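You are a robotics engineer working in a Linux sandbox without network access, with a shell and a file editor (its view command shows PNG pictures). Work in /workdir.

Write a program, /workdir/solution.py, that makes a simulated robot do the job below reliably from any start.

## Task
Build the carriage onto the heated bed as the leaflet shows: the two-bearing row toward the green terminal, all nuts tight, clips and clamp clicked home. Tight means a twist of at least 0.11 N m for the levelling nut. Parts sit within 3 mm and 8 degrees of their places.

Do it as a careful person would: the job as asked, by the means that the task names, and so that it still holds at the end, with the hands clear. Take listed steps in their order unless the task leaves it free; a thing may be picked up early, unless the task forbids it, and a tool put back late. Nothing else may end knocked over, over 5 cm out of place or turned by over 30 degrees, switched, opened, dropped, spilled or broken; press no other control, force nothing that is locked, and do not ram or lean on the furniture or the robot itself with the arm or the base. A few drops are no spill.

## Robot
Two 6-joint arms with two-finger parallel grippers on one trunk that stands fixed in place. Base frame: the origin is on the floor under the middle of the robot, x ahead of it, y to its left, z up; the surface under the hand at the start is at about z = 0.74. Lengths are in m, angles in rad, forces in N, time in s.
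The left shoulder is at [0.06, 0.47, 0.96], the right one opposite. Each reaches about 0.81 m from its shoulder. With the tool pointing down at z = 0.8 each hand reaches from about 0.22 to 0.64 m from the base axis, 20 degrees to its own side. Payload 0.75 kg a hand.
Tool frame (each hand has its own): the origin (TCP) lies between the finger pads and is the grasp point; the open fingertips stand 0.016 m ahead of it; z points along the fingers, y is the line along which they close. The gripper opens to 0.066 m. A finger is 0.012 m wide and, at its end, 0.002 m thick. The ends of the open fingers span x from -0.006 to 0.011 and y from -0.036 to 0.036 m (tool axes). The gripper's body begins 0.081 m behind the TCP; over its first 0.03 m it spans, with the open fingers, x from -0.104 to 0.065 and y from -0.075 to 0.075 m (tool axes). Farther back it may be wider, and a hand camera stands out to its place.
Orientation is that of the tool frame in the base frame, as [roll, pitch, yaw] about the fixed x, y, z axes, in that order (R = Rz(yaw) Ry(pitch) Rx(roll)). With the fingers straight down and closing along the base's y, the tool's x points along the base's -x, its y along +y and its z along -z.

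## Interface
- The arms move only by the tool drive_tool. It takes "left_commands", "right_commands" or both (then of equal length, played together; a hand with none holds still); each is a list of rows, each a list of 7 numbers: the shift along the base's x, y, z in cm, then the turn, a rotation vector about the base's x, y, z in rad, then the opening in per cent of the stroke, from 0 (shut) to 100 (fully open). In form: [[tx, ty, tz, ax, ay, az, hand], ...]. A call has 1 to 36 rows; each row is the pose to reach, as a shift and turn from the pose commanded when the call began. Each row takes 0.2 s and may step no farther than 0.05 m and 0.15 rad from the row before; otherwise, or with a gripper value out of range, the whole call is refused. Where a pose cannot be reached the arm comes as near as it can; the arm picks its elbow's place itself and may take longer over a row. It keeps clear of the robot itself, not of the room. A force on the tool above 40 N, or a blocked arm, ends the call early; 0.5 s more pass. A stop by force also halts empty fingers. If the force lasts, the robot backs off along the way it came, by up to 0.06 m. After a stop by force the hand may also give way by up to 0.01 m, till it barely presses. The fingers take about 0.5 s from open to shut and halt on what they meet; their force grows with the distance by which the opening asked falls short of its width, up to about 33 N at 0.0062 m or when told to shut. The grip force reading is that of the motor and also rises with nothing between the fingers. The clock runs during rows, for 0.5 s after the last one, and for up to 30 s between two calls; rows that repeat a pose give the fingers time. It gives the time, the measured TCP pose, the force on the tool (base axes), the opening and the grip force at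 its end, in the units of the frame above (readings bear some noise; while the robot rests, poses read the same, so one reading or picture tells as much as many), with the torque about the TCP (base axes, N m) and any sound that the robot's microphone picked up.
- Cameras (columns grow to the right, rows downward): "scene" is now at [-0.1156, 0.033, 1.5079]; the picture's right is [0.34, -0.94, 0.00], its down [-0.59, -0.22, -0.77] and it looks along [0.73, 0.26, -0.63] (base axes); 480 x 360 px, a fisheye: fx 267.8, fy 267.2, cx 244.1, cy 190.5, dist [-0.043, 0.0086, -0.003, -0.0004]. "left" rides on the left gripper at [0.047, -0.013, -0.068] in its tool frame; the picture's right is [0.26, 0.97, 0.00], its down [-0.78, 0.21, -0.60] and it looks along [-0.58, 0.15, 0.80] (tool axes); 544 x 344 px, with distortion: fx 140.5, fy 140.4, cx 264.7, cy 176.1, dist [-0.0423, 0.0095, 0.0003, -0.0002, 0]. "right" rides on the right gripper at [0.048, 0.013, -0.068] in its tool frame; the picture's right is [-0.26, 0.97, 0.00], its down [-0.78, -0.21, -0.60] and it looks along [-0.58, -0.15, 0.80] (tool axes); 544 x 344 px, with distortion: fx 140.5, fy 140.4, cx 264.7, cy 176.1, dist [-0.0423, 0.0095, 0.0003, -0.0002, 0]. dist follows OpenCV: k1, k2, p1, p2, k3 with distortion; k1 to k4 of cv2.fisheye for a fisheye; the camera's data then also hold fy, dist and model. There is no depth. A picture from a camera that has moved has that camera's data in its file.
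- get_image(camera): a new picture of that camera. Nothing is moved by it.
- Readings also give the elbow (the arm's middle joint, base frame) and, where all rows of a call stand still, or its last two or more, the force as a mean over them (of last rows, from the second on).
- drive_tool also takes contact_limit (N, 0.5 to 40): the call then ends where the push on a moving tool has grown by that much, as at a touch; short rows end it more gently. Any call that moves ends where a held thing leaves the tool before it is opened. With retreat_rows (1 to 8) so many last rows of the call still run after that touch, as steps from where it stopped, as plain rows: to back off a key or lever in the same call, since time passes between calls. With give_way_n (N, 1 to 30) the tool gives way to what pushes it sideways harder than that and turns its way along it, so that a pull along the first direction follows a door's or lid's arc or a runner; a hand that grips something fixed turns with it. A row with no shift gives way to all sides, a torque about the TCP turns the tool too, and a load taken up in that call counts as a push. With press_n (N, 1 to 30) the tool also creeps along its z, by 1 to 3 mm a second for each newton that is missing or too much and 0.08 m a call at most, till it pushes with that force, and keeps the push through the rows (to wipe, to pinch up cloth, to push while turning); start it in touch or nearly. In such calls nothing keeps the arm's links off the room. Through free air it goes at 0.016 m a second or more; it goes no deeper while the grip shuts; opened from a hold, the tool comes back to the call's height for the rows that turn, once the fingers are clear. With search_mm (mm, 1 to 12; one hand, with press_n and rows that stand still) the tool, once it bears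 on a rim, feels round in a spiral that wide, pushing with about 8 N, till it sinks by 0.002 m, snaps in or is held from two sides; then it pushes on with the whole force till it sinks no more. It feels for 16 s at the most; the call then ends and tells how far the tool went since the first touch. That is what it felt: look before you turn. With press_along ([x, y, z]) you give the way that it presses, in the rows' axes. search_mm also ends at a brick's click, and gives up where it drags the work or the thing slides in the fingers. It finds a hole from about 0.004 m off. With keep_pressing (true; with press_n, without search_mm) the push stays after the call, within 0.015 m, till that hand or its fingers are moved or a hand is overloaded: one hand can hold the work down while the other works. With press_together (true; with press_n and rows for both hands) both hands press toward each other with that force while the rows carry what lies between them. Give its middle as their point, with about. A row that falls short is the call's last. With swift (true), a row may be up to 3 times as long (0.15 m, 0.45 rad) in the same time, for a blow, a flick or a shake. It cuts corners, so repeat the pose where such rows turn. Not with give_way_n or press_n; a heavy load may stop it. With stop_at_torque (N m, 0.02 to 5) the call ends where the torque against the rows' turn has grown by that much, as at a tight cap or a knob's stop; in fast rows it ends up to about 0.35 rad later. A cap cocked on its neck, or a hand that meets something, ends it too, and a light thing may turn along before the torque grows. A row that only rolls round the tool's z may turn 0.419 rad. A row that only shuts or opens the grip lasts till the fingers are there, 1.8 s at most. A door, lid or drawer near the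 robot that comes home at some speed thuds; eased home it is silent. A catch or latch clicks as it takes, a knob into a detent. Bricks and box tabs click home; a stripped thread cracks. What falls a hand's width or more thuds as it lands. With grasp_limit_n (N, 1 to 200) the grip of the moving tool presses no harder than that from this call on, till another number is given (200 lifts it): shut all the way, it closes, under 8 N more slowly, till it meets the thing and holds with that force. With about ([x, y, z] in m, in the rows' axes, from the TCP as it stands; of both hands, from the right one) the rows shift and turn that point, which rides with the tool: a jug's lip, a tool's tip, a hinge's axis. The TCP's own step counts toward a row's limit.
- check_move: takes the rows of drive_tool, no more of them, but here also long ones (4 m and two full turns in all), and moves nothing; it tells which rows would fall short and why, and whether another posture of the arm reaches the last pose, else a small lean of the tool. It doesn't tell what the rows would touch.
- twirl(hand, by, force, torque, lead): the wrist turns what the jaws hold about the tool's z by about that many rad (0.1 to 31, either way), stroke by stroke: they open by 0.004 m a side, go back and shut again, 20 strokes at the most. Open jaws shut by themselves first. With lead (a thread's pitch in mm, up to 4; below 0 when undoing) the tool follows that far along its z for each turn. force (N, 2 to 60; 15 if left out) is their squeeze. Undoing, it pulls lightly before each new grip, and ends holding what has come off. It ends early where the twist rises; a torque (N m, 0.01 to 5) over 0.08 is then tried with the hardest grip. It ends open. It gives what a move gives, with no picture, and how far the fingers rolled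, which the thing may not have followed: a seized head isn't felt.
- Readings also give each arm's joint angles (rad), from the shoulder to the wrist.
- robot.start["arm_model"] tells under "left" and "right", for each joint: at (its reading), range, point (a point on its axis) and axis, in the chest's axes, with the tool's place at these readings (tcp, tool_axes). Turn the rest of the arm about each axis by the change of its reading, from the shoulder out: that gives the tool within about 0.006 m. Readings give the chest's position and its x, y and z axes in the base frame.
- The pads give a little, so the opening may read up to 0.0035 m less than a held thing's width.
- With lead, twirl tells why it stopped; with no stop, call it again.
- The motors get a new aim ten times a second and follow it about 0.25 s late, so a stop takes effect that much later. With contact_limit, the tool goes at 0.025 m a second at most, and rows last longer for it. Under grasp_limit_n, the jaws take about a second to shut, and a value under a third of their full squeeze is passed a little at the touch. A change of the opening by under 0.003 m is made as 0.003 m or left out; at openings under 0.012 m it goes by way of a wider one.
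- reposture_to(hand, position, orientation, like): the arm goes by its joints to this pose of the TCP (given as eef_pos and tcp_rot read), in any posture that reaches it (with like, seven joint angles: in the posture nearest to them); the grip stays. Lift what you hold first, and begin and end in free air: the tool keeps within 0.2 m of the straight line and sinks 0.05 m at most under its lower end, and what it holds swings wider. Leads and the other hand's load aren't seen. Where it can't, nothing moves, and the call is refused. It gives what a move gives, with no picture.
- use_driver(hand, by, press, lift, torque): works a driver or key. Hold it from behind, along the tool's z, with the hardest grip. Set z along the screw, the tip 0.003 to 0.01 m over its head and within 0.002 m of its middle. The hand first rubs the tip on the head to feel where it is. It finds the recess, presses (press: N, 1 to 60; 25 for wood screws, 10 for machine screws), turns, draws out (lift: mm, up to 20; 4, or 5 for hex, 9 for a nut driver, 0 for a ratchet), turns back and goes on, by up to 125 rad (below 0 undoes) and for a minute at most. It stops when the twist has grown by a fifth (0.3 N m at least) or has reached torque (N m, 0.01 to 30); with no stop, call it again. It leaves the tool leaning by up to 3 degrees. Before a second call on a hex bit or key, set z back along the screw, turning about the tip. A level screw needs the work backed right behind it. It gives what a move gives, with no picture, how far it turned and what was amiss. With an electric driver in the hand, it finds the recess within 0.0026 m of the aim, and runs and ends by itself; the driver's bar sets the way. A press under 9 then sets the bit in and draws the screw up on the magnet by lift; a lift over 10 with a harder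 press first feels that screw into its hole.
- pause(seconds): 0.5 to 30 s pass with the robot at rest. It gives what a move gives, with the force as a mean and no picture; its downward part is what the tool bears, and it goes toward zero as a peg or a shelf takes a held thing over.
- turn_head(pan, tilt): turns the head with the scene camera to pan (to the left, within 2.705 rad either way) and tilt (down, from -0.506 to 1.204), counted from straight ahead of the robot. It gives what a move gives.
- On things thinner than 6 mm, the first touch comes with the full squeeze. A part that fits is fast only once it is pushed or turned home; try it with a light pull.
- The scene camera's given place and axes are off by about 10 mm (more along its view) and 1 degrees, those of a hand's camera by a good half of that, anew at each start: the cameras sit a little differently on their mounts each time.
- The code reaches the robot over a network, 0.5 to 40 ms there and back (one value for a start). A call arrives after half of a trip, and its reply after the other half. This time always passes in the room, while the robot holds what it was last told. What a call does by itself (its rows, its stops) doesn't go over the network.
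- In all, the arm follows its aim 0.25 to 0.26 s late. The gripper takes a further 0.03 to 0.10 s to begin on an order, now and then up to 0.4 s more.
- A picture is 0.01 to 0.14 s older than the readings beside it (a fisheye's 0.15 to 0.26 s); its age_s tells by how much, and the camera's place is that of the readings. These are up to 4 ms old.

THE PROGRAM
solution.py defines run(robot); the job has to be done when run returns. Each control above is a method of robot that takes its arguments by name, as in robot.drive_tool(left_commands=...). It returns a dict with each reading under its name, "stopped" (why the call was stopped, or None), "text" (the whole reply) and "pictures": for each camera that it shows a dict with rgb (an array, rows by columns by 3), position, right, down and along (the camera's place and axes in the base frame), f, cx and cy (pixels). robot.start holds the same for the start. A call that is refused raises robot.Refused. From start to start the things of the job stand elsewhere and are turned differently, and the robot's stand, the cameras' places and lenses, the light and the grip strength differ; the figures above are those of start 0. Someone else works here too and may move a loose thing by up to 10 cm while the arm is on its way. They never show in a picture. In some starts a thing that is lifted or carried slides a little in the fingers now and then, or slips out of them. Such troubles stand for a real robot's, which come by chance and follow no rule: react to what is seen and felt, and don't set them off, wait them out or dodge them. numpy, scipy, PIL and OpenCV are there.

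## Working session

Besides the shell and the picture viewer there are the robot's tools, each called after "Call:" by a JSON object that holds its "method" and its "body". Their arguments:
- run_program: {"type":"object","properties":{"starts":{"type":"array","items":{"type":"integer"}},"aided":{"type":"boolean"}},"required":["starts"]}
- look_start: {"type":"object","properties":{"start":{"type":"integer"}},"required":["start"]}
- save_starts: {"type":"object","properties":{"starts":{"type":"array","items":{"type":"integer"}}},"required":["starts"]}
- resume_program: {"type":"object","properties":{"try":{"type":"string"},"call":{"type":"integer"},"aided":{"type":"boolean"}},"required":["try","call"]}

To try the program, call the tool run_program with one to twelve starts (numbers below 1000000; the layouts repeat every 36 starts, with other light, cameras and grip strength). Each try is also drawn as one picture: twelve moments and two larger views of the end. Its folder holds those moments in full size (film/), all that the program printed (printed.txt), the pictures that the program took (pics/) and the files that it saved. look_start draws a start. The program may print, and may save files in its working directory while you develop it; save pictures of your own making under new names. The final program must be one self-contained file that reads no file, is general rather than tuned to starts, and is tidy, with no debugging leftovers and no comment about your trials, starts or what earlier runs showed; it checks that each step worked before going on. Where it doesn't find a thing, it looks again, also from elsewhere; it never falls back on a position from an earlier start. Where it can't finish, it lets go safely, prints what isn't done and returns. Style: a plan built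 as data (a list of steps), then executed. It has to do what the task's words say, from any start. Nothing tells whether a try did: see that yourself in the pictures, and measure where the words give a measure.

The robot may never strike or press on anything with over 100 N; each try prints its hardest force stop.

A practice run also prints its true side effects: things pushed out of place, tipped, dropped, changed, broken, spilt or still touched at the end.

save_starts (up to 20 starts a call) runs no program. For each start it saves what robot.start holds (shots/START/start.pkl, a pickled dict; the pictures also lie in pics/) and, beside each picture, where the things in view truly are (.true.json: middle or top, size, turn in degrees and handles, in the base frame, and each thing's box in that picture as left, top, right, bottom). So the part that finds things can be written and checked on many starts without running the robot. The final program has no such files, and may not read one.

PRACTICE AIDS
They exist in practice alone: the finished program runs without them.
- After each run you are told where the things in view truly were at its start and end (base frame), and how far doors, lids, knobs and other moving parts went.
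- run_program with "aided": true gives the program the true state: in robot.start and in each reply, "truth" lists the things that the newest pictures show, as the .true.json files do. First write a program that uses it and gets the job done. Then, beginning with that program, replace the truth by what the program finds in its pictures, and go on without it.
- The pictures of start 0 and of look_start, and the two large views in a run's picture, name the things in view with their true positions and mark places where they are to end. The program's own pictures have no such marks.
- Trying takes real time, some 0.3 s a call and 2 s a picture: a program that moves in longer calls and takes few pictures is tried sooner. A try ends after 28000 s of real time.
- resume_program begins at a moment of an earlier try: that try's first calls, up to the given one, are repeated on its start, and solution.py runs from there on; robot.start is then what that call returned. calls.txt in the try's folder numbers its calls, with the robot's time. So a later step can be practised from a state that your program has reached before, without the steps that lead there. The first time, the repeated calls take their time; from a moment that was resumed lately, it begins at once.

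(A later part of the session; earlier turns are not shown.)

```bash
cd /workdir && cat src/e_bench.py
```

```text
# ---------------------------------------------------------------- how each part is held and where it belongs

LEANS = [0, 0.2, -0.2, 0.4, -0.4, 0.6, -0.6, 0.72, -0.72]
ALL_ROUND = [k * QUARTER + lean for k in range(4) for lean in LEANS]
ALONG_X, ALONG_Y, ALONG_Z = rot_z(QUARTER), np.eye(3), rot_of((QUARTER, 0, 0))
WIDE, NARROW = 0.015, 0.007                                  # the fingers' extra opening to take and to let go
Grasp = namedtuple("Grasp", "tool width opening wide narrow")


def pinches(closing, width, height, leans, depth=lambda lean: 0, aside=0):
    """Tool poses in a part's frame, the fingertips that deep beyond a point at a height on its z axis."""
    tools = [Pose((0, aside, height), closing @ rot_y(-lean) @ DOWN) @ Pose([0, 0, depth(lean)] - TIP) for lean in leans]
    opening = width + min(WIDE, 0.009 + width / 2)
    shapes = fingers(width, opening), fingers(width, width + NARROW)
    return [Grasp(tool, width, opening, *shapes) for tool in tools]


def down_to(below):
    """The depth at which a fingertip's lowest corner lies that far below the point."""
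    return lambda lean: (below - 0.006 * abs(np.sin(lean))) / np.cos(lean)


def turns(axis, count, flip=None):
    rounds = [Pose(R=rot_of(np.multiply(axis, 2 * np.pi * k / count))) for k in range(count)]
    return rounds + ([Pose(R=rot_of(np.multiply(flip, np.pi))) @ pose for pose in rounds] if flip else [])


class Fitting:
    """How a kind of part is mounted. Its seats lie on a base; one that is off catches on a rim above its seat."""

    def __init__(self, base, seats, height, rim, symmetries, grasps, regrasps=(), force=200, clicks=False):
        self.base, self.rim, self.symmetries, self.force, self.clicks = base, rim, symmetries, force, clicks
        self.levels = [*np.arange(rim - 0.012, 0.004, -0.011), -0.001] if rim > 0.006 else []
        self.seats = [Pose(seat).raised(height) for seat in seats]
        self.grasps, self.mounting = [*grasps, *regrasps], range(len(grasps))


MIDDLE = [np.zeros(3)]
NUT_TRAVEL, NUT_PITCH = 0.0048, 0.0007
FITTINGS = {
    SPACER: Fitting(BED, SCREWS, 0.009, 0.037, turns(UP, 16, (1, 0, 0)),
                    pinches(ALONG_Y, 0.015, 0, LEANS + [0.85], down_to(0.0055)),
                    pinches(ALONG_X, 0.015, 0.002, [0.95], down_to(0.0055), aside=-0.003)),
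    PLATE: Fitting(BED, MIDDLE, 0.022, 0.018, [Pose()],
                   [grasp for closing in (ALONG_Y, rot_z(np.pi))
                    for grasp in pinches(closing, 0.004, 0.003, np.arange(-0.6, 0.65, 0.1), down_to(0.002))]),
    NUT: Fitting(BED, SCREWS, 0.036, 0.0095, turns(UP, 16),
                 pinches(ALONG_Y, 0.039, 0.0035, LEANS + [0.85], down_to(0.006)),
                 pinches(ALONG_X, 0.037, 0.0035, [0.95], down_to(0.006), aside=-0.009)),
    BEARING: Fitting(PLATE, CRADLES, 0.0115, 0.006, turns((1, 0, 0), 32, (0, 0, 1)),
                     pinches(ALONG_X, 0.045, 0, [0], lambda lean: -0.001), force=20),
    CLIP: Fitting(PLATE, CRADLES, 0.012, 0.009, turns(UP, 2), pinches(ALONG_Y, 0.029, 0.003, ALL_ROUND),
                  pinches(ALONG_X, 0.014, 0.007, ALL_ROUND) + pinches(ALONG_Z, 0.024, 0, ALL_ROUND, aside=0.0125)
                  + pinches(ALONG_Z.T, 0.024, 0, ALL_ROUND, aside=0.0125), clicks=True),
    CLAMP: Fitting(PLATE, MIDDLE, 0.009, 0.006, turns(UP, 2), pinches(ALONG_X, 0.030, 0.002, ALL_ROUND),
                   pinches(ALONG_Y, 0.012, 0.002, ALL_ROUND) + pinches(ALONG_Z, 0.018, 0, ALL_ROUND)
                   + pinches(ALONG_Z.T, 0.018, 0, ALL_ROUND), clicks=True)}


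# ---------------------------------------------------------------- what stands on the table

def slab(x0, x1, y0, y1, z=0):
    return np.c_[rectangle(x0, x1, y0, y1), np.full(4, z)] / 1000


BED_SLAB, REST_SLAB, RACK_SLAB = slab(-90, 90, -90, 90, 1), slab(-50, 50, -50, 50, -3), slab(-56, 56, -20, 20)
PLATE_SLABS = [slab(-57, 57, -47.5, 47.5), slab(57, 83, -83, 83), slab(-83, -57, -83, 83)]
BED_FIXTURES = [slab(-15, 15, 70, 82, 11)] + [slab(-2, 2, -2, 2, 37) + screw for screw in SCREWS]
PLATE_FIXTURES = [slab(-7, 7, -2, 2, 6)] + [cradle + block for cradle in CRADLES
                                            for block in (slab(-26, 26, -4, 4, 9), slab(-10, 10, -14, 14, 9), slab(-10, 10, -10, 10, 13))]
RACK_SEATS = [flat(x, 0, QUARTER, 0.0075) for x in (-0.04, 0, 0.04)]
PLATE.points, PLATE.radius, PLATE.rests = np.concatenate(PLATE_SLABS) - 0.003 * UP, 0.118, [Pose()]


class Part:
    """A part of the carriage; `seat` is the number of the seat that it is mounted on."""

    def __init__(self, kind, pose, seat=None):
        self.kind, self.pose, self.seat = kind, pose, seat
        self.moves, self.inspected = 0, False
        self.turned, self.stiff, self.tight = 0.0, False, False

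    @property
    def body(self):
        return self.pose @ self.kind.points

    @property
    def sunk(self):
        """How far a nut has gone down its screw."""
        return min(NUT_TRAVEL, self.turned * NUT_PITCH / (2 * np.pi))


def heights_of(solids):
    """The map of the tops of convex solids, each given by points."""
    heights = np.zeros(Map.X.shape, np.float32)
    for points in sorted(solids, key=lambda points: points[:, 2].max()):
        hull = cv2.convexHull(np.round(16 * cells(points)[:, ::-1]).astype(np.int32))
        cv2.fillConvexPoly(heights, hull, float(points[:, 2].max()), cv2.LINE_4, 4)
    return heights


def room_around(solids):
    """The map of the distances to the nearest solid."""
    return cv2.distanceTransform((heights_of(solids) == 0).astype(np.uint8), cv2.DIST_L2, 5) * Map.STEP


class Bench:
    """What is known of the things on the table."""

    def __init__(self, mat):
        self.mat, self.bed, self.rest, self.rack, self.plate, self.parts = mat, None, None, None, None, []
        self.clutter = np.zeros(Map.X.shape, np.float32)

    def base(self, kind):
        return self.bed if FITTINGS[kind].base is BED else self.plate.pose

    def top_board(self):
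        return (PLATE, self.plate.pose) if self.mounted(PLATE) else (BED, self.bed)

    def seat(self, kind, number):
        return self.base(kind) @ FITTINGS[kind].seats[number]

    def loose(self, kind=None):
        return [part for part in self.parts if part.seat is None and kind in (None, part.kind)]

    def mounted(self, kind=None):
        return [part for part in self.parts if part.seat is not None and kind in (None, part.kind)]

    def missing(self, kind):
        return kind.count - sum(part.kind is kind for part in self.parts)

    def empty_seats(self, kind):
        return sorted(set(range(len(FITTINGS[kind].seats))) - {part.seat for part in self.mounted(kind)})

    def shift_base(self, board, pose):
        """Note that the bed or the mounted plate, and so all that is built on it, is at this pose."""
        change = pose @ (self.bed if board is BED else self.plate.pose).inv()
        change.R = rot_z(change.yaw)
        self.bed = change @ self.bed
        for part in self.mounted():
            part.pose = change @ part.pose

    def reseat(self):
        """Note that all that is mounted sits on its seat."""
        for part in sorted(self.mounted(), key=lambda part: part.kind is not PLATE):
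            part.pose = self.seat(part.kind, part.seat).raised(-part.sunk)

    def on_mat(self, points, margin=0.0):
        return (np.abs((self.mat.inv() @ points)[..., :2] - MAT_SIZE / 2) < MAT_SIZE / 2 + margin).all(-1)

    def slabs(self, without=None):
        return [self.bed @ BED_SLAB, self.rest @ REST_SLAB, self.rack @ RACK_SLAB,
                *(self.plate.pose @ points for points in PLATE_SLABS if self.plate is not without)]

    def solids(self, without=None, beside=None):
        """All solids, apart from one part and from the small ones that are centred on a point."""
        small = [self.bed @ points for points in BED_FIXTURES]
        small += [self.plate.pose @ points for points in PLATE_FIXTURES if self.plate is not without]
        small += [part.body for part in self.parts if part not in (without, self.plate)]
        return self.slabs(without) + [points for points in small
                                      if beside is None or norm((points.mean(0) - beside)[:2]) > 0.008]

    def unclaimed(self, margin=0.005):
        """The map of the places where no known part lies."""
        return np.all([norm(Map.XY - part.pose.p[:2]) > part.kind.radius + margin
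                       for part in self.parts if part.kind in KINDS] + [Map.X > 0], 0)

    def note_clutter(self, mosaic, seen):
        """Mark what lies beside the mat and belongs to other work."""
        pale = (mosaic.min(2) > 130) & (np.ptp(mosaic, axis=2) < 60)
        odd = seen & ~pale & ~is_wood(mosaic) & ~self.on_mat(GRID, 0.035) & self.unclaimed(0.008)
        odd = cv2.erode((odd & ((self.mat.inv() @ GRID)[..., 0] > 0)).astype(np.float32), np.ones((3, 3)))
        self.clutter = (TABLE + 0.03) * cv2.dilate(odd, np.ones((7, 7)))


class Relief:
    """Judges how tight the room is for a gripper."""

    def __init__(self, bench, solids):
        heights = heights_of(solids)
        grown = [cv2.dilate(heights, cv2.getStructuringElement(cv2.MORPH_ELLIPSE, (n, n))) for n in (3, 9)]
        self.layers, self.to_mat = np.dstack([heights, *grown, bench.clutter]), bench.mat.inv()

    def crowding(self, tool, shape):
        body = (tool @ BODY) - 0.005 * UP
        points = np.r_[tool @ shape, body]
        touching, tight, near, clutter = (at(self.layers, points) - points[:, 2:]).max(0)
        if touching > 0.002 or points[:, 2].min() < TABLE + 0.001:
            return np.inf
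        x, y, z = (self.to_mat @ body).T
        beyond = np.maximum(x - MAT_SIZE[0], np.abs(y - MAT_SIZE[1] / 2) - MAT_SIZE[1] / 2 - 0.04)
        return (np.clip(tight / 0.004, 0, 1.2) + 0.3 * np.clip(near / 0.005, 0, 1)
                + 2 * (clutter > 0) + 8 * max(0, (2.5 * beyond - z).max()))


# ---------------------------------------------------------------- planning the moves of parts

Move = namedtuple("Move", "cost arm grasp pick place")
SIGHT = np.array([-0.47, 0, 0.88])                           # from a hand's camera to what the hand holds
DETOUR = 0.9                                                 # the cost of putting a part down on the way


def options(arms, relief, kind, pose, grasps=None, mounting=False):
    """For each arm and grasp that can serve a part at this pose, the least cost and the tool's pose."""
    fitting, found = FITTINGS[kind], {}
    steepest = 0.45 if mounting and kind is BEARING else 0.87 if fitting.clicks else 0.97
    turned = [pose @ symmetry for symmetry in fitting.symmetries]
    for number, frame in product(range(len(fitting.grasps)) if grasps is None else grasps, turned):
        grasp = fitting.grasps[number]
        tool = frame @ grasp.tool
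        if -tool.R[2, 2] < np.cos(steepest) or abs(tool.R[2, 1]) > 0.12:
            continue
        slant = (2 if kind is PLATE else 0.5) * (1 - tool.R[2, 2] ** 2) + 0.6 * mounting * (1 - (tool.R[2] @ SIGHT) ** 2)
        costs = {arm: arm.strain(tool) + slant for arm in arms}
        costs = {arm: cost for arm, cost in costs.items() if cost < found.get((arm, number), [np.inf])[0]}
        crowding = relief.crowding(tool, grasp.narrow if mounting else grasp.wide) if costs else np.inf
        for arm, cost in costs.items():
            if cost + crowding < found.get((arm, number), [np.inf])[0]:
                found[arm, number] = (cost + crowding, tool)
    return found


def ways_to_take(arms, bench, part):
    return options(arms, Relief(bench, bench.solids(None, part.pose.p)), part.kind, part.pose)


def ways_to_mount(arms, bench, kind, pose):
    return options(arms, Relief(bench, bench.solids(None, pose.p)), kind, pose, FITTINGS[kind].mounting, True)


def cheapest(kind, picks, places):
    moves = [Move(picks[key][0] + places[key][0], key[0], FITTINGS[kind].grasps[key[1]], picks[key][1], places[key][1])
             for key in picks if key in places]
    return min(moves, key=lambda move: move.cost, default=Move(np.inf, None, None, None, None))


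def free_spots(bench, part, keep_free, count=6):
    """Places on the mat with room around them, spread out, the handier ones first."""
    room = room_around(bench.solids(part) + keep_free)
    points = GRID[::5, ::5].reshape(-1, 3)
    points = points[bench.on_mat(points, -0.03) & (at(room, points) > part.kind.radius + 0.012)]
    reach = np.min([norm((points - shoulder)[:, :2]) for shoulder in SHOULDER.values()], 0)
    costs = (norm((points - part.pose.p)[:, :2]) + np.abs(points[:, 1]) + 4 * np.maximum(0, np.abs(reach - 0.45) - 0.08)
             + 15 * np.maximum(0, part.kind.radius + 0.04 - at(room, points)))
    spots = []
    for point in points[np.argsort(costs)]:
        if len(spots) < count and all(norm(point - spot) > 0.06 for spot in spots):
            spots.append(point)
    return spots


def plan_set_down(arms, bench, part, picks, places=None, keep_free=()):
    """The best move to a free spot; given places, to one from where the part gets to these in one or two moves."""
    kind, relief = part.kind, Relief(bench, bench.solids(part))
    spots = [bench.rest.p] if kind is PLATE else free_spots(bench, part, list(keep_free))
    best, further = Move(np.inf, None, None, None, None), dict(places or {})
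    for rest in kind.rests[1::-1] if places and FITTINGS[kind].clicks else kind.rests[:1]:
        places = dict(further)
        count = 1 if len(sliding(kind, rest)) == 2 else 4 if kind is PLATE else 12
        for (rank, spot), turn in product(enumerate(spots), turns(UP, count)):
            pose = Pose(spot, turn.R @ (bench.rest.R if kind is PLATE else np.eye(3))) @ rest
            there = options(arms, relief, kind, pose)
            move = cheapest(kind, picks, there)
            extra = DETOUR + 0.04 * rank + (min(cheapest(kind, there, places).cost, 5) if places else 0)
            best = move._replace(cost=move.cost + extra) if move.cost + extra < best.cost else best
            for key, (cost, tool) in there.items():
                if cost + extra < further.get(key, [np.inf])[0]:
                    further[key] = (cost + extra, tool)
    return best


def plan_mounting(arms, bench, kind):
    """The next part of a kind, its move, and the seat that this leads to (None if it is only set down anew)."""
    parts, seats = bench.loose(kind), bench.empty_seats(kind)
    if not parts:
        raise Trouble(f"no {kind.name} is in sight")
    picks = [ways_to_take(arms, bench, part) for part in parts]
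    places = [ways_to_mount(arms, bench, kind, bench.seat(kind, seat)) for seat in seats]
    moves = [[cheapest(kind, a, b) for b in places] for a in picks]
    costs = np.array([[min(move.cost, 4) if a else 9 for move in row] for row, a in zip(moves, picks)])
    i, k = min(zip(*linear_sum_assignment(costs)), key=lambda pair: costs[pair])
    move, seat = moves[i][k], seats[k]
    if move.cost > DETOUR + 0.6 and picks[i] and places[k]:
        detour = plan_set_down(arms, bench, parts[i], picks[i], places[k])
        move, seat = (detour, None) if detour.cost + 0.3 * parts[i].moves < move.cost else (move, seat)
    if move.arm is None:
        raise Trouble(f"no way was found to move a {kind.name}")
    return parts[i], move, seat


# ---------------------------------------------------------------- planning where the bed is worked on

UPRIGHT_REACH = 0.59                                         # from a shoulder, with the fingers straight down
BED_RIM = outline(BED_SLAB, 0.01)[:, 0]
SCREW_GRASPS = (pinches(ALONG_Y, 0.004, 0.031, [0.4, 0.6, 0.8], down_to(0.006))
                + pinches(rot_z(np.pi), 0.004, 0.031, [-0.25, -0.45, -0.65], down_to(0.006)))
NUT_GRASPS = pinches(ALONG_Y, 0.039, 0.037, [0.2, 0.4, 0.6, 0.8], down_to(0.004))
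Haul = namedtuple("Haul", "path grasps tools")


def screw_reach(bed):
    return np.min([norm((bed @ SCREWS - shoulder)[:, :2]) for shoulder in SHOULDER.values()], 0)


def reserved(path):
    """What the bed sweeps on its path, and some room for the hands around its end."""
    return [pose @ BED_SLAB for pose in path] + [path[-1] @ slab(-98, 98, -98, 98)]


def in_the_way(bench, path):
    room = room_around(reserved(path))
    return [part for part in bench.loose() if part.kind not in (PLATE, BEARING)
            and at(room, part.body).min() < 0.01]


def screw_grips(arm, relief, points, grasps):
    """The costs, the grasps and the tool's poses for leading a screw's top along points."""
    grips = []
    for grasp, aside in product(grasps, (0.3, -0.3, 0.7, -0.7)):
        tools = [flat(*point[:2], arm.outward(points.mean(0)) + aside, point[2]) @ grasp.tool for point in points]
        grips.append((max(arm.strain(tool) + relief.crowding(tool, grasp.wide) for tool in tools[::4]), grasp, tools))
    return [grip for grip in grips if grip[0] < np.inf]


def gap_between(a, b):
    return cKDTree(a @ BODY).query(b @ BODY)[0].min()


def plan_haul(arms, bench):
    """A path for the bed to where every nut can be turned from above, with a screw for each hand to lead it by."""
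    bed, tall = bench.bed, np.concatenate(BED_FIXTURES)
    low_room = room_around([bench.rest @ REST_SLAB, bench.rack @ RACK_SLAB])
    hand_room = room_around([bench.rack @ slab(-40, 40, -20, 20)])
    high_room = room_around([bench.plate.pose @ points for points in PLATE_SLABS if bench.plate.seat is None])
    loose = np.array([part.pose.p for part in bench.loose() if part.kind not in (PLATE, BEARING)]).reshape(-1, 3)
    square, hauls = bed.yaw - wrap(bed.yaw, QUARTER), []
    for x, y, turn in product(np.arange(0.33, 0.47, 0.01), np.arange(-0.14, 0.15, 0.01), np.arange(-0.6, 0.65, 0.1)):
        goal = flat(x, y, square + turn, bed.p[2])
        reach, overhang = screw_reach(goal).max(), -0.02 - (bench.mat.inv() @ (goal @ BED_SLAB))[:, 0].min()
        if reach > UPRIGHT_REACH or overhang > 0.045:
            continue
        for bend in (1, 0.6, 1.7, 0.35, 3):
            shares = np.linspace(0, 1, 13)
            path = [flat(*(bed.p + (goal.p - bed.p) * [s ** max(1, bend), s ** max(1, 1 / bend), 0])[:2], bed.yaw + s * wrap(goal.yaw - bed.yaw), bed.p[2])
                    for s in shares]
            gaps = np.array([min(at(low_room, pose @ BED_RIM).min(), at(high_room, pose @ tall).min()) for pose in path])
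            if (gaps >= np.minimum(0.008, gaps[0] - 0.002 + 0.01 * shares)).all():
                crowd = (np.min([np.abs(pose.inv() @ loose)[:, :2].max(1) for pose in path], 0) < 0.115).sum()
                hauls.append((2 * norm(goal.p - bed.p) + 0.5 * abs(wrap(goal.yaw - bed.yaw)) + 0.15 * crowd + 4 * abs(y)
                              + 25 * max(0, reach - 0.565) + 20 * max(0, overhang) + 30 * max(0, 0.02 - gaps[4:].min())
                              + 80 * max(0, 0.03 - at(hand_room, goal @ BED_RIM).min()), path))
                break
    relief = Relief(bench, [points for points in bench.solids() if (np.abs(bed.inv() @ points)[:, :2] > 0.093).any()])
    plate_picks = ways_to_take(arms, bench, bench.plate)
    for _, path in sorted(hauls, key=lambda haul: haul[0])[:60]:
        plate_places = options(arms, Relief(bench, []), PLATE, path[-1] @ FITTINGS[PLATE].seats[0])
        if bench.plate.seat is None and cheapest(PLATE, plate_picks, plate_places).cost > 2:
            continue
        tracks = [np.array([pose @ screw for pose in path]) for screw in SCREWS]
        grips = [[screw_grips(arm, relief, track, SCREW_GRASPS if seat in bench.empty_seats(NUT) else NUT_GRASPS)
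                  for seat, track in enumerate(tracks)] for arm in arms]
        pairs = [pair for i, k in product(range(4), repeat=2) for pair in product(grips[0][i], grips[1][k])
                 if (i - k) % 2 and ((tracks[i] - tracks[k])[:, 1] * arms[0].sign).min() > 0.06]
        for pair in sorted(pairs, key=lambda pair: pair[0][0] + pair[1][0]):
            _, grasps, tools = zip(*pair)
            if min(map(gap_between, tools[0][::4], tools[1][::4])) > 0.04:
                return Haul(path, grasps, tools)
    raise Trouble("no way was found to draw the bed nearer")
```

```bash
cd /workdir && sed -n 1,300p src/f_job.py
```

```text
# ---------------------------------------------------------------- the work

# For the left arm, mirrored for the right: x, y, z, the camera's heading, the lean and its heading.
VIEWS = [(0.36, 0.3, 0.87, 0.8, 0, 0), (0.38, 0.2, 0.86, 0, 0, 0), (0.40, 0.2, 0.86, 0, -0.4, 0),
         (0.40, 0.15, 0.86, 1.5, 0.4, 1.5), (0.40, 0.15, 0.86, 1.5, 0.5, -1.5), (0.38, 0.05, 0.86, 1.3, 0, 0),
         (0.38, 0.05, 0.86, 0, 0, 0), (0.5, 0, 0.86, 0.6, 0.55, -0.8), (0.5, 0, 0.86, -0.8, 0.55, -0.8),
         (0.56, 0.05, 0.86, -2, 0.6, -0.7), (0.45, 0.2, 0.86, -3, 0, 0), (0.38, 0.2, 0.86, -1.5, 0, 0)]
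FRINGE = [(0.1, -0.1, 0), (0.25, -0.1, 0), (0.37, -0.09, 0), (0.44, 0.04, 0), (0.1, 0.6, 0), (0.28, 0.6, 0)]
PLATE_FALLS = (0, 0.0078, 0.0258, -0.0142)                   # its rest, its seat, the screws' tips, the table
NUT_OPENING, NUT_STROKE = 0.056, 2.85
NUT_FREE_TURN = 34.3                                         # rad that a nut runs at least before it bears
NUT_SNUG, NUT_TIGHT = 0.19, 0.27                             # N m as read, the wrist's own friction included


class Search:
    """Chooses where to try a part next. One that comes down in vain sinks the deeper the nearer it is to its seat."""

    SPOTS = np.stack(np.meshgrid(*[np.arange(-20, 21) * 0.0003] * 2, [0]), -1)[:, :, 0]

    def __init__(self, spread):
        self.odds = (1 + (norm(self.SPOTS) / spread) ** 2 / 4) ** -3
        self.slips, self.misfits = [np.zeros(3)], []

    def aim(self):
        odds = self.odds.copy()
        if self.misfits:
            level = np.sum(self.misfits, 0) / (len(self.misfits) + 0.5)
            odds *= np.prod((1 + ((self.misfits - level) / 0.0005) ** 2 / 5) ** -3, 0) / (1 + (level / 0.0014) ** 2) ** 2
        return self.SPOTS.reshape(-1, 3)[np.argmax(blurred(odds / odds.max(), 2))] - np.mean(self.slips, 0)

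    def missed(self, aimed, reached, over_rim):
        reached = reached * [1, 1, 0]
        distance = norm(self.SPOTS - reached)
        self.odds *= 1 - 0.9 * np.exp(-0.5 * (distance / 0.0008) ** 2)
        self.misfits.append(over_rim + 0.0029 - 0.7 * np.minimum(distance, 0.0045))
        self.slips.append(np.clip(reached - aimed, -0.003, 0.003))


class Job:
    def __init__(self, robot):
        self.robot, self.bench = robot, None
        self.arms = [Arm(robot, side) for side in ("right", "left")]

    # ------------------------------------------------------------ looking

    def park(self, arm):
        rest = tool_pose((0.25, 0.38 * arm.sign, 0.99), 0)
        if arm.adrift or norm(arm.pose.p - rest.p) > 0.03:
            arm.travel(rest)
            arm.anchor()

    def use(self, arm):
        for other in self.arms:
            if other is not arm or arm.adrift:
                self.park(other)
        return arm

    def look(self, arm):
        return arm.look(self.bench.mat)

    def tour(self, arm, mat):
        """Pictures of the arm's half of the table."""
        low, high = mat.p[1] + 0.03, mat.p[1] + MAT_SIZE[1] - 0.03
        poses = [tool_pose((x, np.clip(arm.sign * y, low, high), z), arm.sign * yaw, lean, arm.sign * toward)
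                 for x, y, z, yaw, lean, toward in VIEWS]
        for x, inset, yaw in ((0.3, 0.15, -0.2), (0.31, 0.03, 0), (0.18, 0.03, 0.3), (0.05, 0.03, 0)):
            point = mat @ [x, MAT_SIZE[1] / 2 + arm.sign * (MAT_SIZE[1] / 2 - inset), 0.125]
            leaning = (tool_pose(point, arm.sign * yaw, lean, arm.outward(point)) for lean in (0, 0.2, 0.4, 0.6))
            poses += [pose for pose in leaning if arm.slack(pose) > 0.2][:1]
        self.use(arm).opening, shots = STROKE, []
        for pose in poses:
            arm.travel(pose, rest=1)
            shots.append(arm.look(mat))
        self.park(arm)
        return shots

    def view(self, point, sides):
        """Pictures of a point from nearby, from that many sides."""
        relief, views, shots = Relief(self.bench, self.bench.solids()), [], []
        for arm, yaw, lean in product(self.arms, np.arange(12) * np.pi / 6, (0, 0.3, 0.6, 0.8)):
            pose = tool_pose(point, yaw, lean, arm.outward(point)) @ Pose((0.04, 0, -0.09 / np.cos(lean)))
            views.append((arm.strain(pose) + relief.crowding(pose, fingers(STROKE)) + 0.5 * lean, yaw, arm, pose))
        views = sorted((view for view in views if view[0] < 2), key=lambda view: view[0])
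        while views and len(shots) < sides:
            _, yaw, arm, pose = views[0]
            self.use(arm).opening = STROKE
            arm.travel(pose, rest=1)
            shots.append(self.look(arm))
            views = [view for view in views if abs(wrap(view[1] - yaw)) > 1]
        return shots

    def spot_mat(self):
        for pan, tilt in ((0, 0.9), (0.3, 0.8), (-0.3, 0.8)):
            self.robot.turn_head(pan=pan, tilt=tilt)
            mat = find_mat(Shot(self.robot.get_image(camera="scene")["pictures"]["scene"]))
            if mat:
                return mat
        raise Trouble("the mat is not in sight")

    def survey(self):
        """Free the hands, look over the table and take stock; the first time, gauge the arms on the mat's lines."""
        self.clear_hands()
        mat = self.bench.mat if self.bench else self.spot_mat()
        shots = {arm.side: self.tour(arm, mat) for arm in self.arms}
        if not self.bench:
            mat, share = calibrate([arm.rig for arm in self.arms], shots, mat)
            say("mat", mat.p, mat.yaw, share)  #D
            if share < 0.6:
                raise Trouble("the arms could not be gauged on the mat")
            self.bench = Bench(mat)
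            self.robot.keep("survey", shots)  #D
        shots = sum(shots.values(), [])
        self.find_boards(shots)
        self.find_mounted(shots)
        self.find_loose(shots)

    def find_board(self, board, shots, last, tops=(0,)):
        """A board's pose: where it was last, or else wherever it shows, at one of these heights over its usual one."""
        fits = [board.fit(shots, last, leeway(0.005, 0, 0, 0.05))] if last else []
        for top in board.top + np.array(tops):
            if any(share > 0.55 for _, share in fits):
                break
            guess = board.locate(Map.mosaic(shots, top)[0], self.bench.on_mat(GRID, 0.02))
            fits += [board.fit(shots, flat(*guess.p[:2], guess.yaw, top), leeway(0.01, 0, 0, 0.1))] if guess else []
        pose, share = max(fits, key=lambda fit: fit[1], default=(None, 0))
        if pose and share < 0.55 and len(tops) > 1:
            pose, share = board.fit(shots, pose, leeway(0.01, 0.01, 0.2, 0.1))
        say("board", board.name, [round(f, 2) for _, f in fits], round(share, 2), pose and mm(pose.p), pose and self.robot.off(board, pose.p))  #D
        if share < 0.3:
            raise Trouble(f"the {board.name} is not in sight")
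        return pose

    def find_boards(self, shots):
        bench = self.bench
        bench.rack = self.find_board(RACK, shots, bench.rack)
        if bench.mounted(PLATE):
            covered = [shot.covered(part.body for part in bench.mounted(NUT)) for shot in shots]
            seated = bench.plate.pose.p[2] - PLATE.top
            return bench.shift_base(PLATE, self.find_board(PLATE, covered, bench.plate.pose, [seated]))
        plate = self.find_board(PLATE, shots, bench.plate and bench.plate.pose, PLATE_FALLS if bench.rest else [0])
        covered = [shot.covered(plate @ points for points in PLATE_SLABS) for shot in shots]
        bed = self.find_board(BED, covered, bench.bed)
        bench.plate, bench.rest, bench.bed = Part(PLATE, plate), bench.rest or plate, bench.bed or bed
        bench.shift_base(BED, bed)
        off = bench.seat(PLATE, 0).inv() @ plate
        if norm(off.p) < 0.004 and abs(off.yaw) < 0.05:
            bench.plate.seat = 0

    def find_mounted(self, shots):
        """See which seats are taken, as far as they are not built over."""
        bench, known = self.bench, {(part.kind, part.seat): part for part in self.bench.mounted()}
        built_over = {SPACER: range(4) if bench.plate.seat == 0 else (),
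                      BEARING: [part.seat for part in bench.mounted(CLIP)]}
        bench.parts = [bench.plate]
        for kind in KINDS if bench.plate.seat == 0 else [SPACER]:
            for seat in range(kind.count):
                part, pose = known.get((kind, seat)), bench.seat(kind, seat)
                near = clearest(shots, pose.p, 0.7 * kind.radius, 4)
                if near and seat not in built_over.get(kind, ()):
                    found, fit = kind.fit(near, pose, leeway(0.003, 0.002, 0, 0))
                    if part or fit > 0.6: say("stock seat", kind.name, seat, round(fit, 2), mm(found.p - pose.p))  #D
                    there = fit > 0.72 and norm((found.p - pose.p)[:2]) < 0.005 and found.p[2] < pose.p[2] + 0.004
                    part = (part or Part(kind, pose, seat)) if there else None
                bench.parts += [part] if part else []

    def find_loose(self, shots):
        """Find the parts that are not mounted: on the mat as they usually lie, then farther afield and any way up."""
        bench, floor = self.bench, np.maximum(heights_of(self.bench.slabs()), TABLE)
        for pose in (bench.rack @ seat for seat in RACK_SEATS):
            fit = BEARING.fit(clearest(shots, pose.p, 0.015, 4), pose, leeway(0.002, 0, 0, 0))[1]
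            say("stock rack", round(fit, 2))  #D
            bench.parts += [Part(BEARING, pose)] if fit > 0.6 and bench.missing(BEARING) else []
        x, y, _ = np.moveaxis(bench.mat.inv() @ GRID, 2, 0)
        for thorough in (False, True):
            shots = shots + [shot for spot in FRINGE * thorough for shot in self.view(bench.mat @ spot, 1)]
            mosaic, seen = Map.mosaic(shots, floor + 0.01)
            region = (x > -0.04) & ((x < 0.39) | (x < 0.55) & (blurred(is_wood(mosaic), 10) > 0.3)) & (bench.clutter == 0)
            region &= np.abs(y - MAT_SIZE[1] / 2) < MAT_SIZE[1] / 2 + (0.2 if thorough else 0.045)
            plain = (blurred(is_table(mosaic) & seen, 12) > 0.65) & (room_around(bench.slabs()) > 0.004)
            for kind in filter(bench.missing, KINDS):
                where = region & bench.unclaimed() & (plain | (kind is not BEARING))
                found = find_parts(kind, shots, mosaic, floor, where, kind.rests if thorough else kind.rests[:1])
                say("stock", kind.name, bench.missing(kind), [(round(f, 2), *mm(p.p)[:2], self.robot.off(kind, p.p)) for p, f in found if f > 0.6])  #D
                self.claim(kind, found, floor, 0.4 if thorough else 0.75)
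            if not any(map(bench.missing, KINDS)):
                return bench.note_clutter(mosaic, seen)

    def claim(self, kind, found, floor, least):
        """Take the best finds for the missing parts; look closer at those that fit poorly or lie off the mat."""
        bench, sure = self.bench, 0.75 if kind is BEARING else 0.85
        for pose, fit in sorted(found, key=lambda find: -find[1] - 0.1 * bench.on_mat(find[0].p, 0.01)):
            if not bench.missing(kind) or fit < least or not at(bench.unclaimed(-0.005 if fit > 0.75 else 0.005), pose.p):
                continue
            if fit < sure or not bench.on_mat(pose.p, 0.01):
                spot = np.r_[pose.p[:2], at(floor, pose.p)]
                pose, fit = recognise(kind, self.view(spot, 2), spot, kind.rests)
                say("stock close", kind.name, round(fit, 2), mm(pose.p), self.robot.off(kind, pose.p))  #D
            if fit >= sure and at(bench.unclaimed(-0.005), pose.p):
                bench.parts.append(Part(kind, pose))

    def inspect(self, part):
        """Tell the clamp's socket from its slot by close looks at both."""
        relief, shots = Relief(self.bench, self.bench.solids()), []
        along = np.arctan2(part.pose.R[1, 2], part.pose.R[0, 2])
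        for yaw in (along, along + np.pi):
            poses = [tool_pose(part.pose.p + 0.03 * UP, yaw + aside, lean) @ Pose(-TIP)
                     for aside in (0, 0.5, -0.5) for lean in (0.7, 0.5, 0.25, 0, -0.3, -0.6)]
            cost, arm, pose = min(((arm.strain(pose) + relief.crowding(pose, fingers(0.05)) + 0.05 * (i % 6) + 0.2 * (i > 5), arm, pose)
                                   for arm in self.arms for i, pose in enumerate(poses)), key=lambda option: option[0])
            if cost < np.inf:
                self.use(arm).opening = 0.05
                arm.travel(pose, rest=1)
                shots.append(self.look(arm))
        ways = [part.pose, part.pose @ Pose(R=rot_y(np.pi))]
        fits = [[CLAMP.fit([shot], pose, sliding(CLAMP, pose))[1] for shot in shots] for pose in ways]
        say("inspect", np.round(fits, 4).tolist(), [self.robot.askew(CLAMP, pose) for pose in ways])  #D
        if np.max(fits, initial=0) < 0.8:
            raise Trouble("the clamp is no longer where it was")
        part.pose, part.inspected = ways[np.argmin(np.log(1.001 - np.array(fits)).sum(1))], True

    def check_hold(self, arm):
        """See where the part sits in the fingers."""
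        kind, tool = arm.load.kind, arm.pose
        motions = np.array([np.r_[0.003 * np.cross(tool.R[:, 1], UP), 0, 0, 0], np.r_[0.002 * tool.R[:, 1], 0, 0, 0],
                            np.r_[0.0012 * UP, 0, 0, 0]])
        motions = leeway(0.002, 0.001, 0.02, 0.02) if kind is PLATE else motions
        pose, fit = kind.fit([self.look(arm)], tool @ arm.hold, motions)
        say(f"  [{self.robot.n}] hold", kind.name, round(fit, 2), mm(pose.p - (tool @ arm.hold).p), "w", arm.width, self.robot.off(kind, pose.p))  #D
        if arm.width < 0.002 or fit < {PLATE: 0.3, BEARING: -np.inf}.get(kind, 0.4):
            raise Trouble(f"the {kind.name} is not in the fingers as it should be")
        if kind is not BEARING:
            arm.hold = tool.inv() @ pose

    def check_base(self, arm):
        """See where the mounted plate or else the bed is, rolling the hand round until enough of its edges show."""
        bench, shots, start = self.bench, [], arm.joints
        board, last = bench.top_board()
        covers = [part.body for part in bench.mounted() if part.pose.p[2] > last.p[2] and part.kind is not PLATE]
        for roll in (0, 1.2, 2.4):
            if roll:
                arm.follow([start - np.sign(start[5]) * roll * ROLL], rest=1)
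            load = [arm.pose @ arm.hold @ arm.load.kind.points] if arm.load else []
            shots.append(self.look(arm).covered(covers + load))
            pose, share = board.fit(shots, last, leeway(0.004, 0, 0, 0.03))
            shown = board.shown(shots, last)
            if share > 0.45 and shown.min() >= 8 and shown.sum() >= 22:
                break
        if roll:
            arm.follow([start])
        say(f"  [{self.robot.n}] base", board.name, roll, board.shown(shots, last), round(share, 2), mm(pose.p - last.p), np.degrees(wrap(pose.yaw - last.yaw)).round(2), self.robot.off(board, pose.p))  #D
        if share < 0.3:
            raise Trouble(f"the {board.name} is no longer where it was")
        bench.shift_base(board, pose)

    # ------------------------------------------------------------ taking and setting down

    def take(self, part, move):
        self.grasp(part, move)
        move.arm.move(move.arm.pose.raised(0.02), above(move.arm.pose), step=0.015)

    def grasp(self, part, move):
        if move.arm is None:
            raise Trouble(f"no way was found to take a {part.kind.name}")
        arm, kind, hold = self.use(move.arm), part.kind, move.pick.inv() @ part.pose
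        say(f"[{self.robot.n}] take", kind.name, arm.side, mm(part.pose.p), round(move.cost, 2), "leans", lean_of(move.pick), lean_of(move.place))  #D
        arm.opening = move.grasp.opening
        arm.travel(move.pick.raised(0.06))
        arm.rehearse(move.pick.raised(0.045))
        shot = self.look(arm)
        pose, fit = kind.fit([shot], part.pose, leeway(0.004, 0, 0, 0.03) if kind is PLATE else sliding(kind, part.pose))
        say(f"  [{self.robot.n}] hover", round(fit, 2), mm(pose.p - part.pose.p), self.robot.off(kind, pose.p))  #D
        if fit < (0.3 if kind is PLATE else 0.5 if kind is BEARING else 0.8):
            raise Trouble(f"a {kind.name} is no longer where it was")
        if kind is BEARING and norm(self.bench.rack.p - part.pose.p) < 0.05:
            rack, fit = RACK.fit([shot], self.bench.rack, leeway(0.003, 0, 0, 0.03))
            pose = rack @ self.bench.rack.inv() @ part.pose if fit > 0.4 else part.pose
            say("    rack", round(fit, 2), mm(pose.p - part.pose.p), self.robot.off(kind, pose.p))  #D
        part.pose, goal = pose, pose @ hold.inv()
        if not arm.come_down(goal, 0.024, 0.002):
            raise Trouble(f"the fingers did not get down beside a {kind.name}")
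        if kind is PLATE:
            arm.lower(goal.raised(-0.005))
            show(arm, goal, "touch")  #D
        if abs(arm.grip(0, FITTINGS[kind].force) - move.grasp.width) > 0.004:
            show(arm, goal, "bad grip")  #D
            raise Trouble(f"the grip on a {kind.name} failed")
        x, _, z = arm.pose.inv() @ pose.p
        arm.load, arm.hold, arm.trying = part, Pose((x, hold.p[1], z), hold.R), []

    def let_go(self, arm):
        arm.grip(min(STROKE, arm.width + NARROW))
        arm.load, arm.trying = None, []
        arm.follow(arm.route(arm.pose, arm.pose.raised(0.012), 0.006)
                   + arm.route(arm.pose.raised(0.012), arm.pose.raised(0.045), 0.02), rest=1)

    def set_down(self, arm, pose):
        part, goal = arm.load, pose @ arm.hold.inv()
        arm.trying = [goal]
        arm.travel(goal.raised(0.03))
        arm.rehearse(goal.raised(0.012))
```

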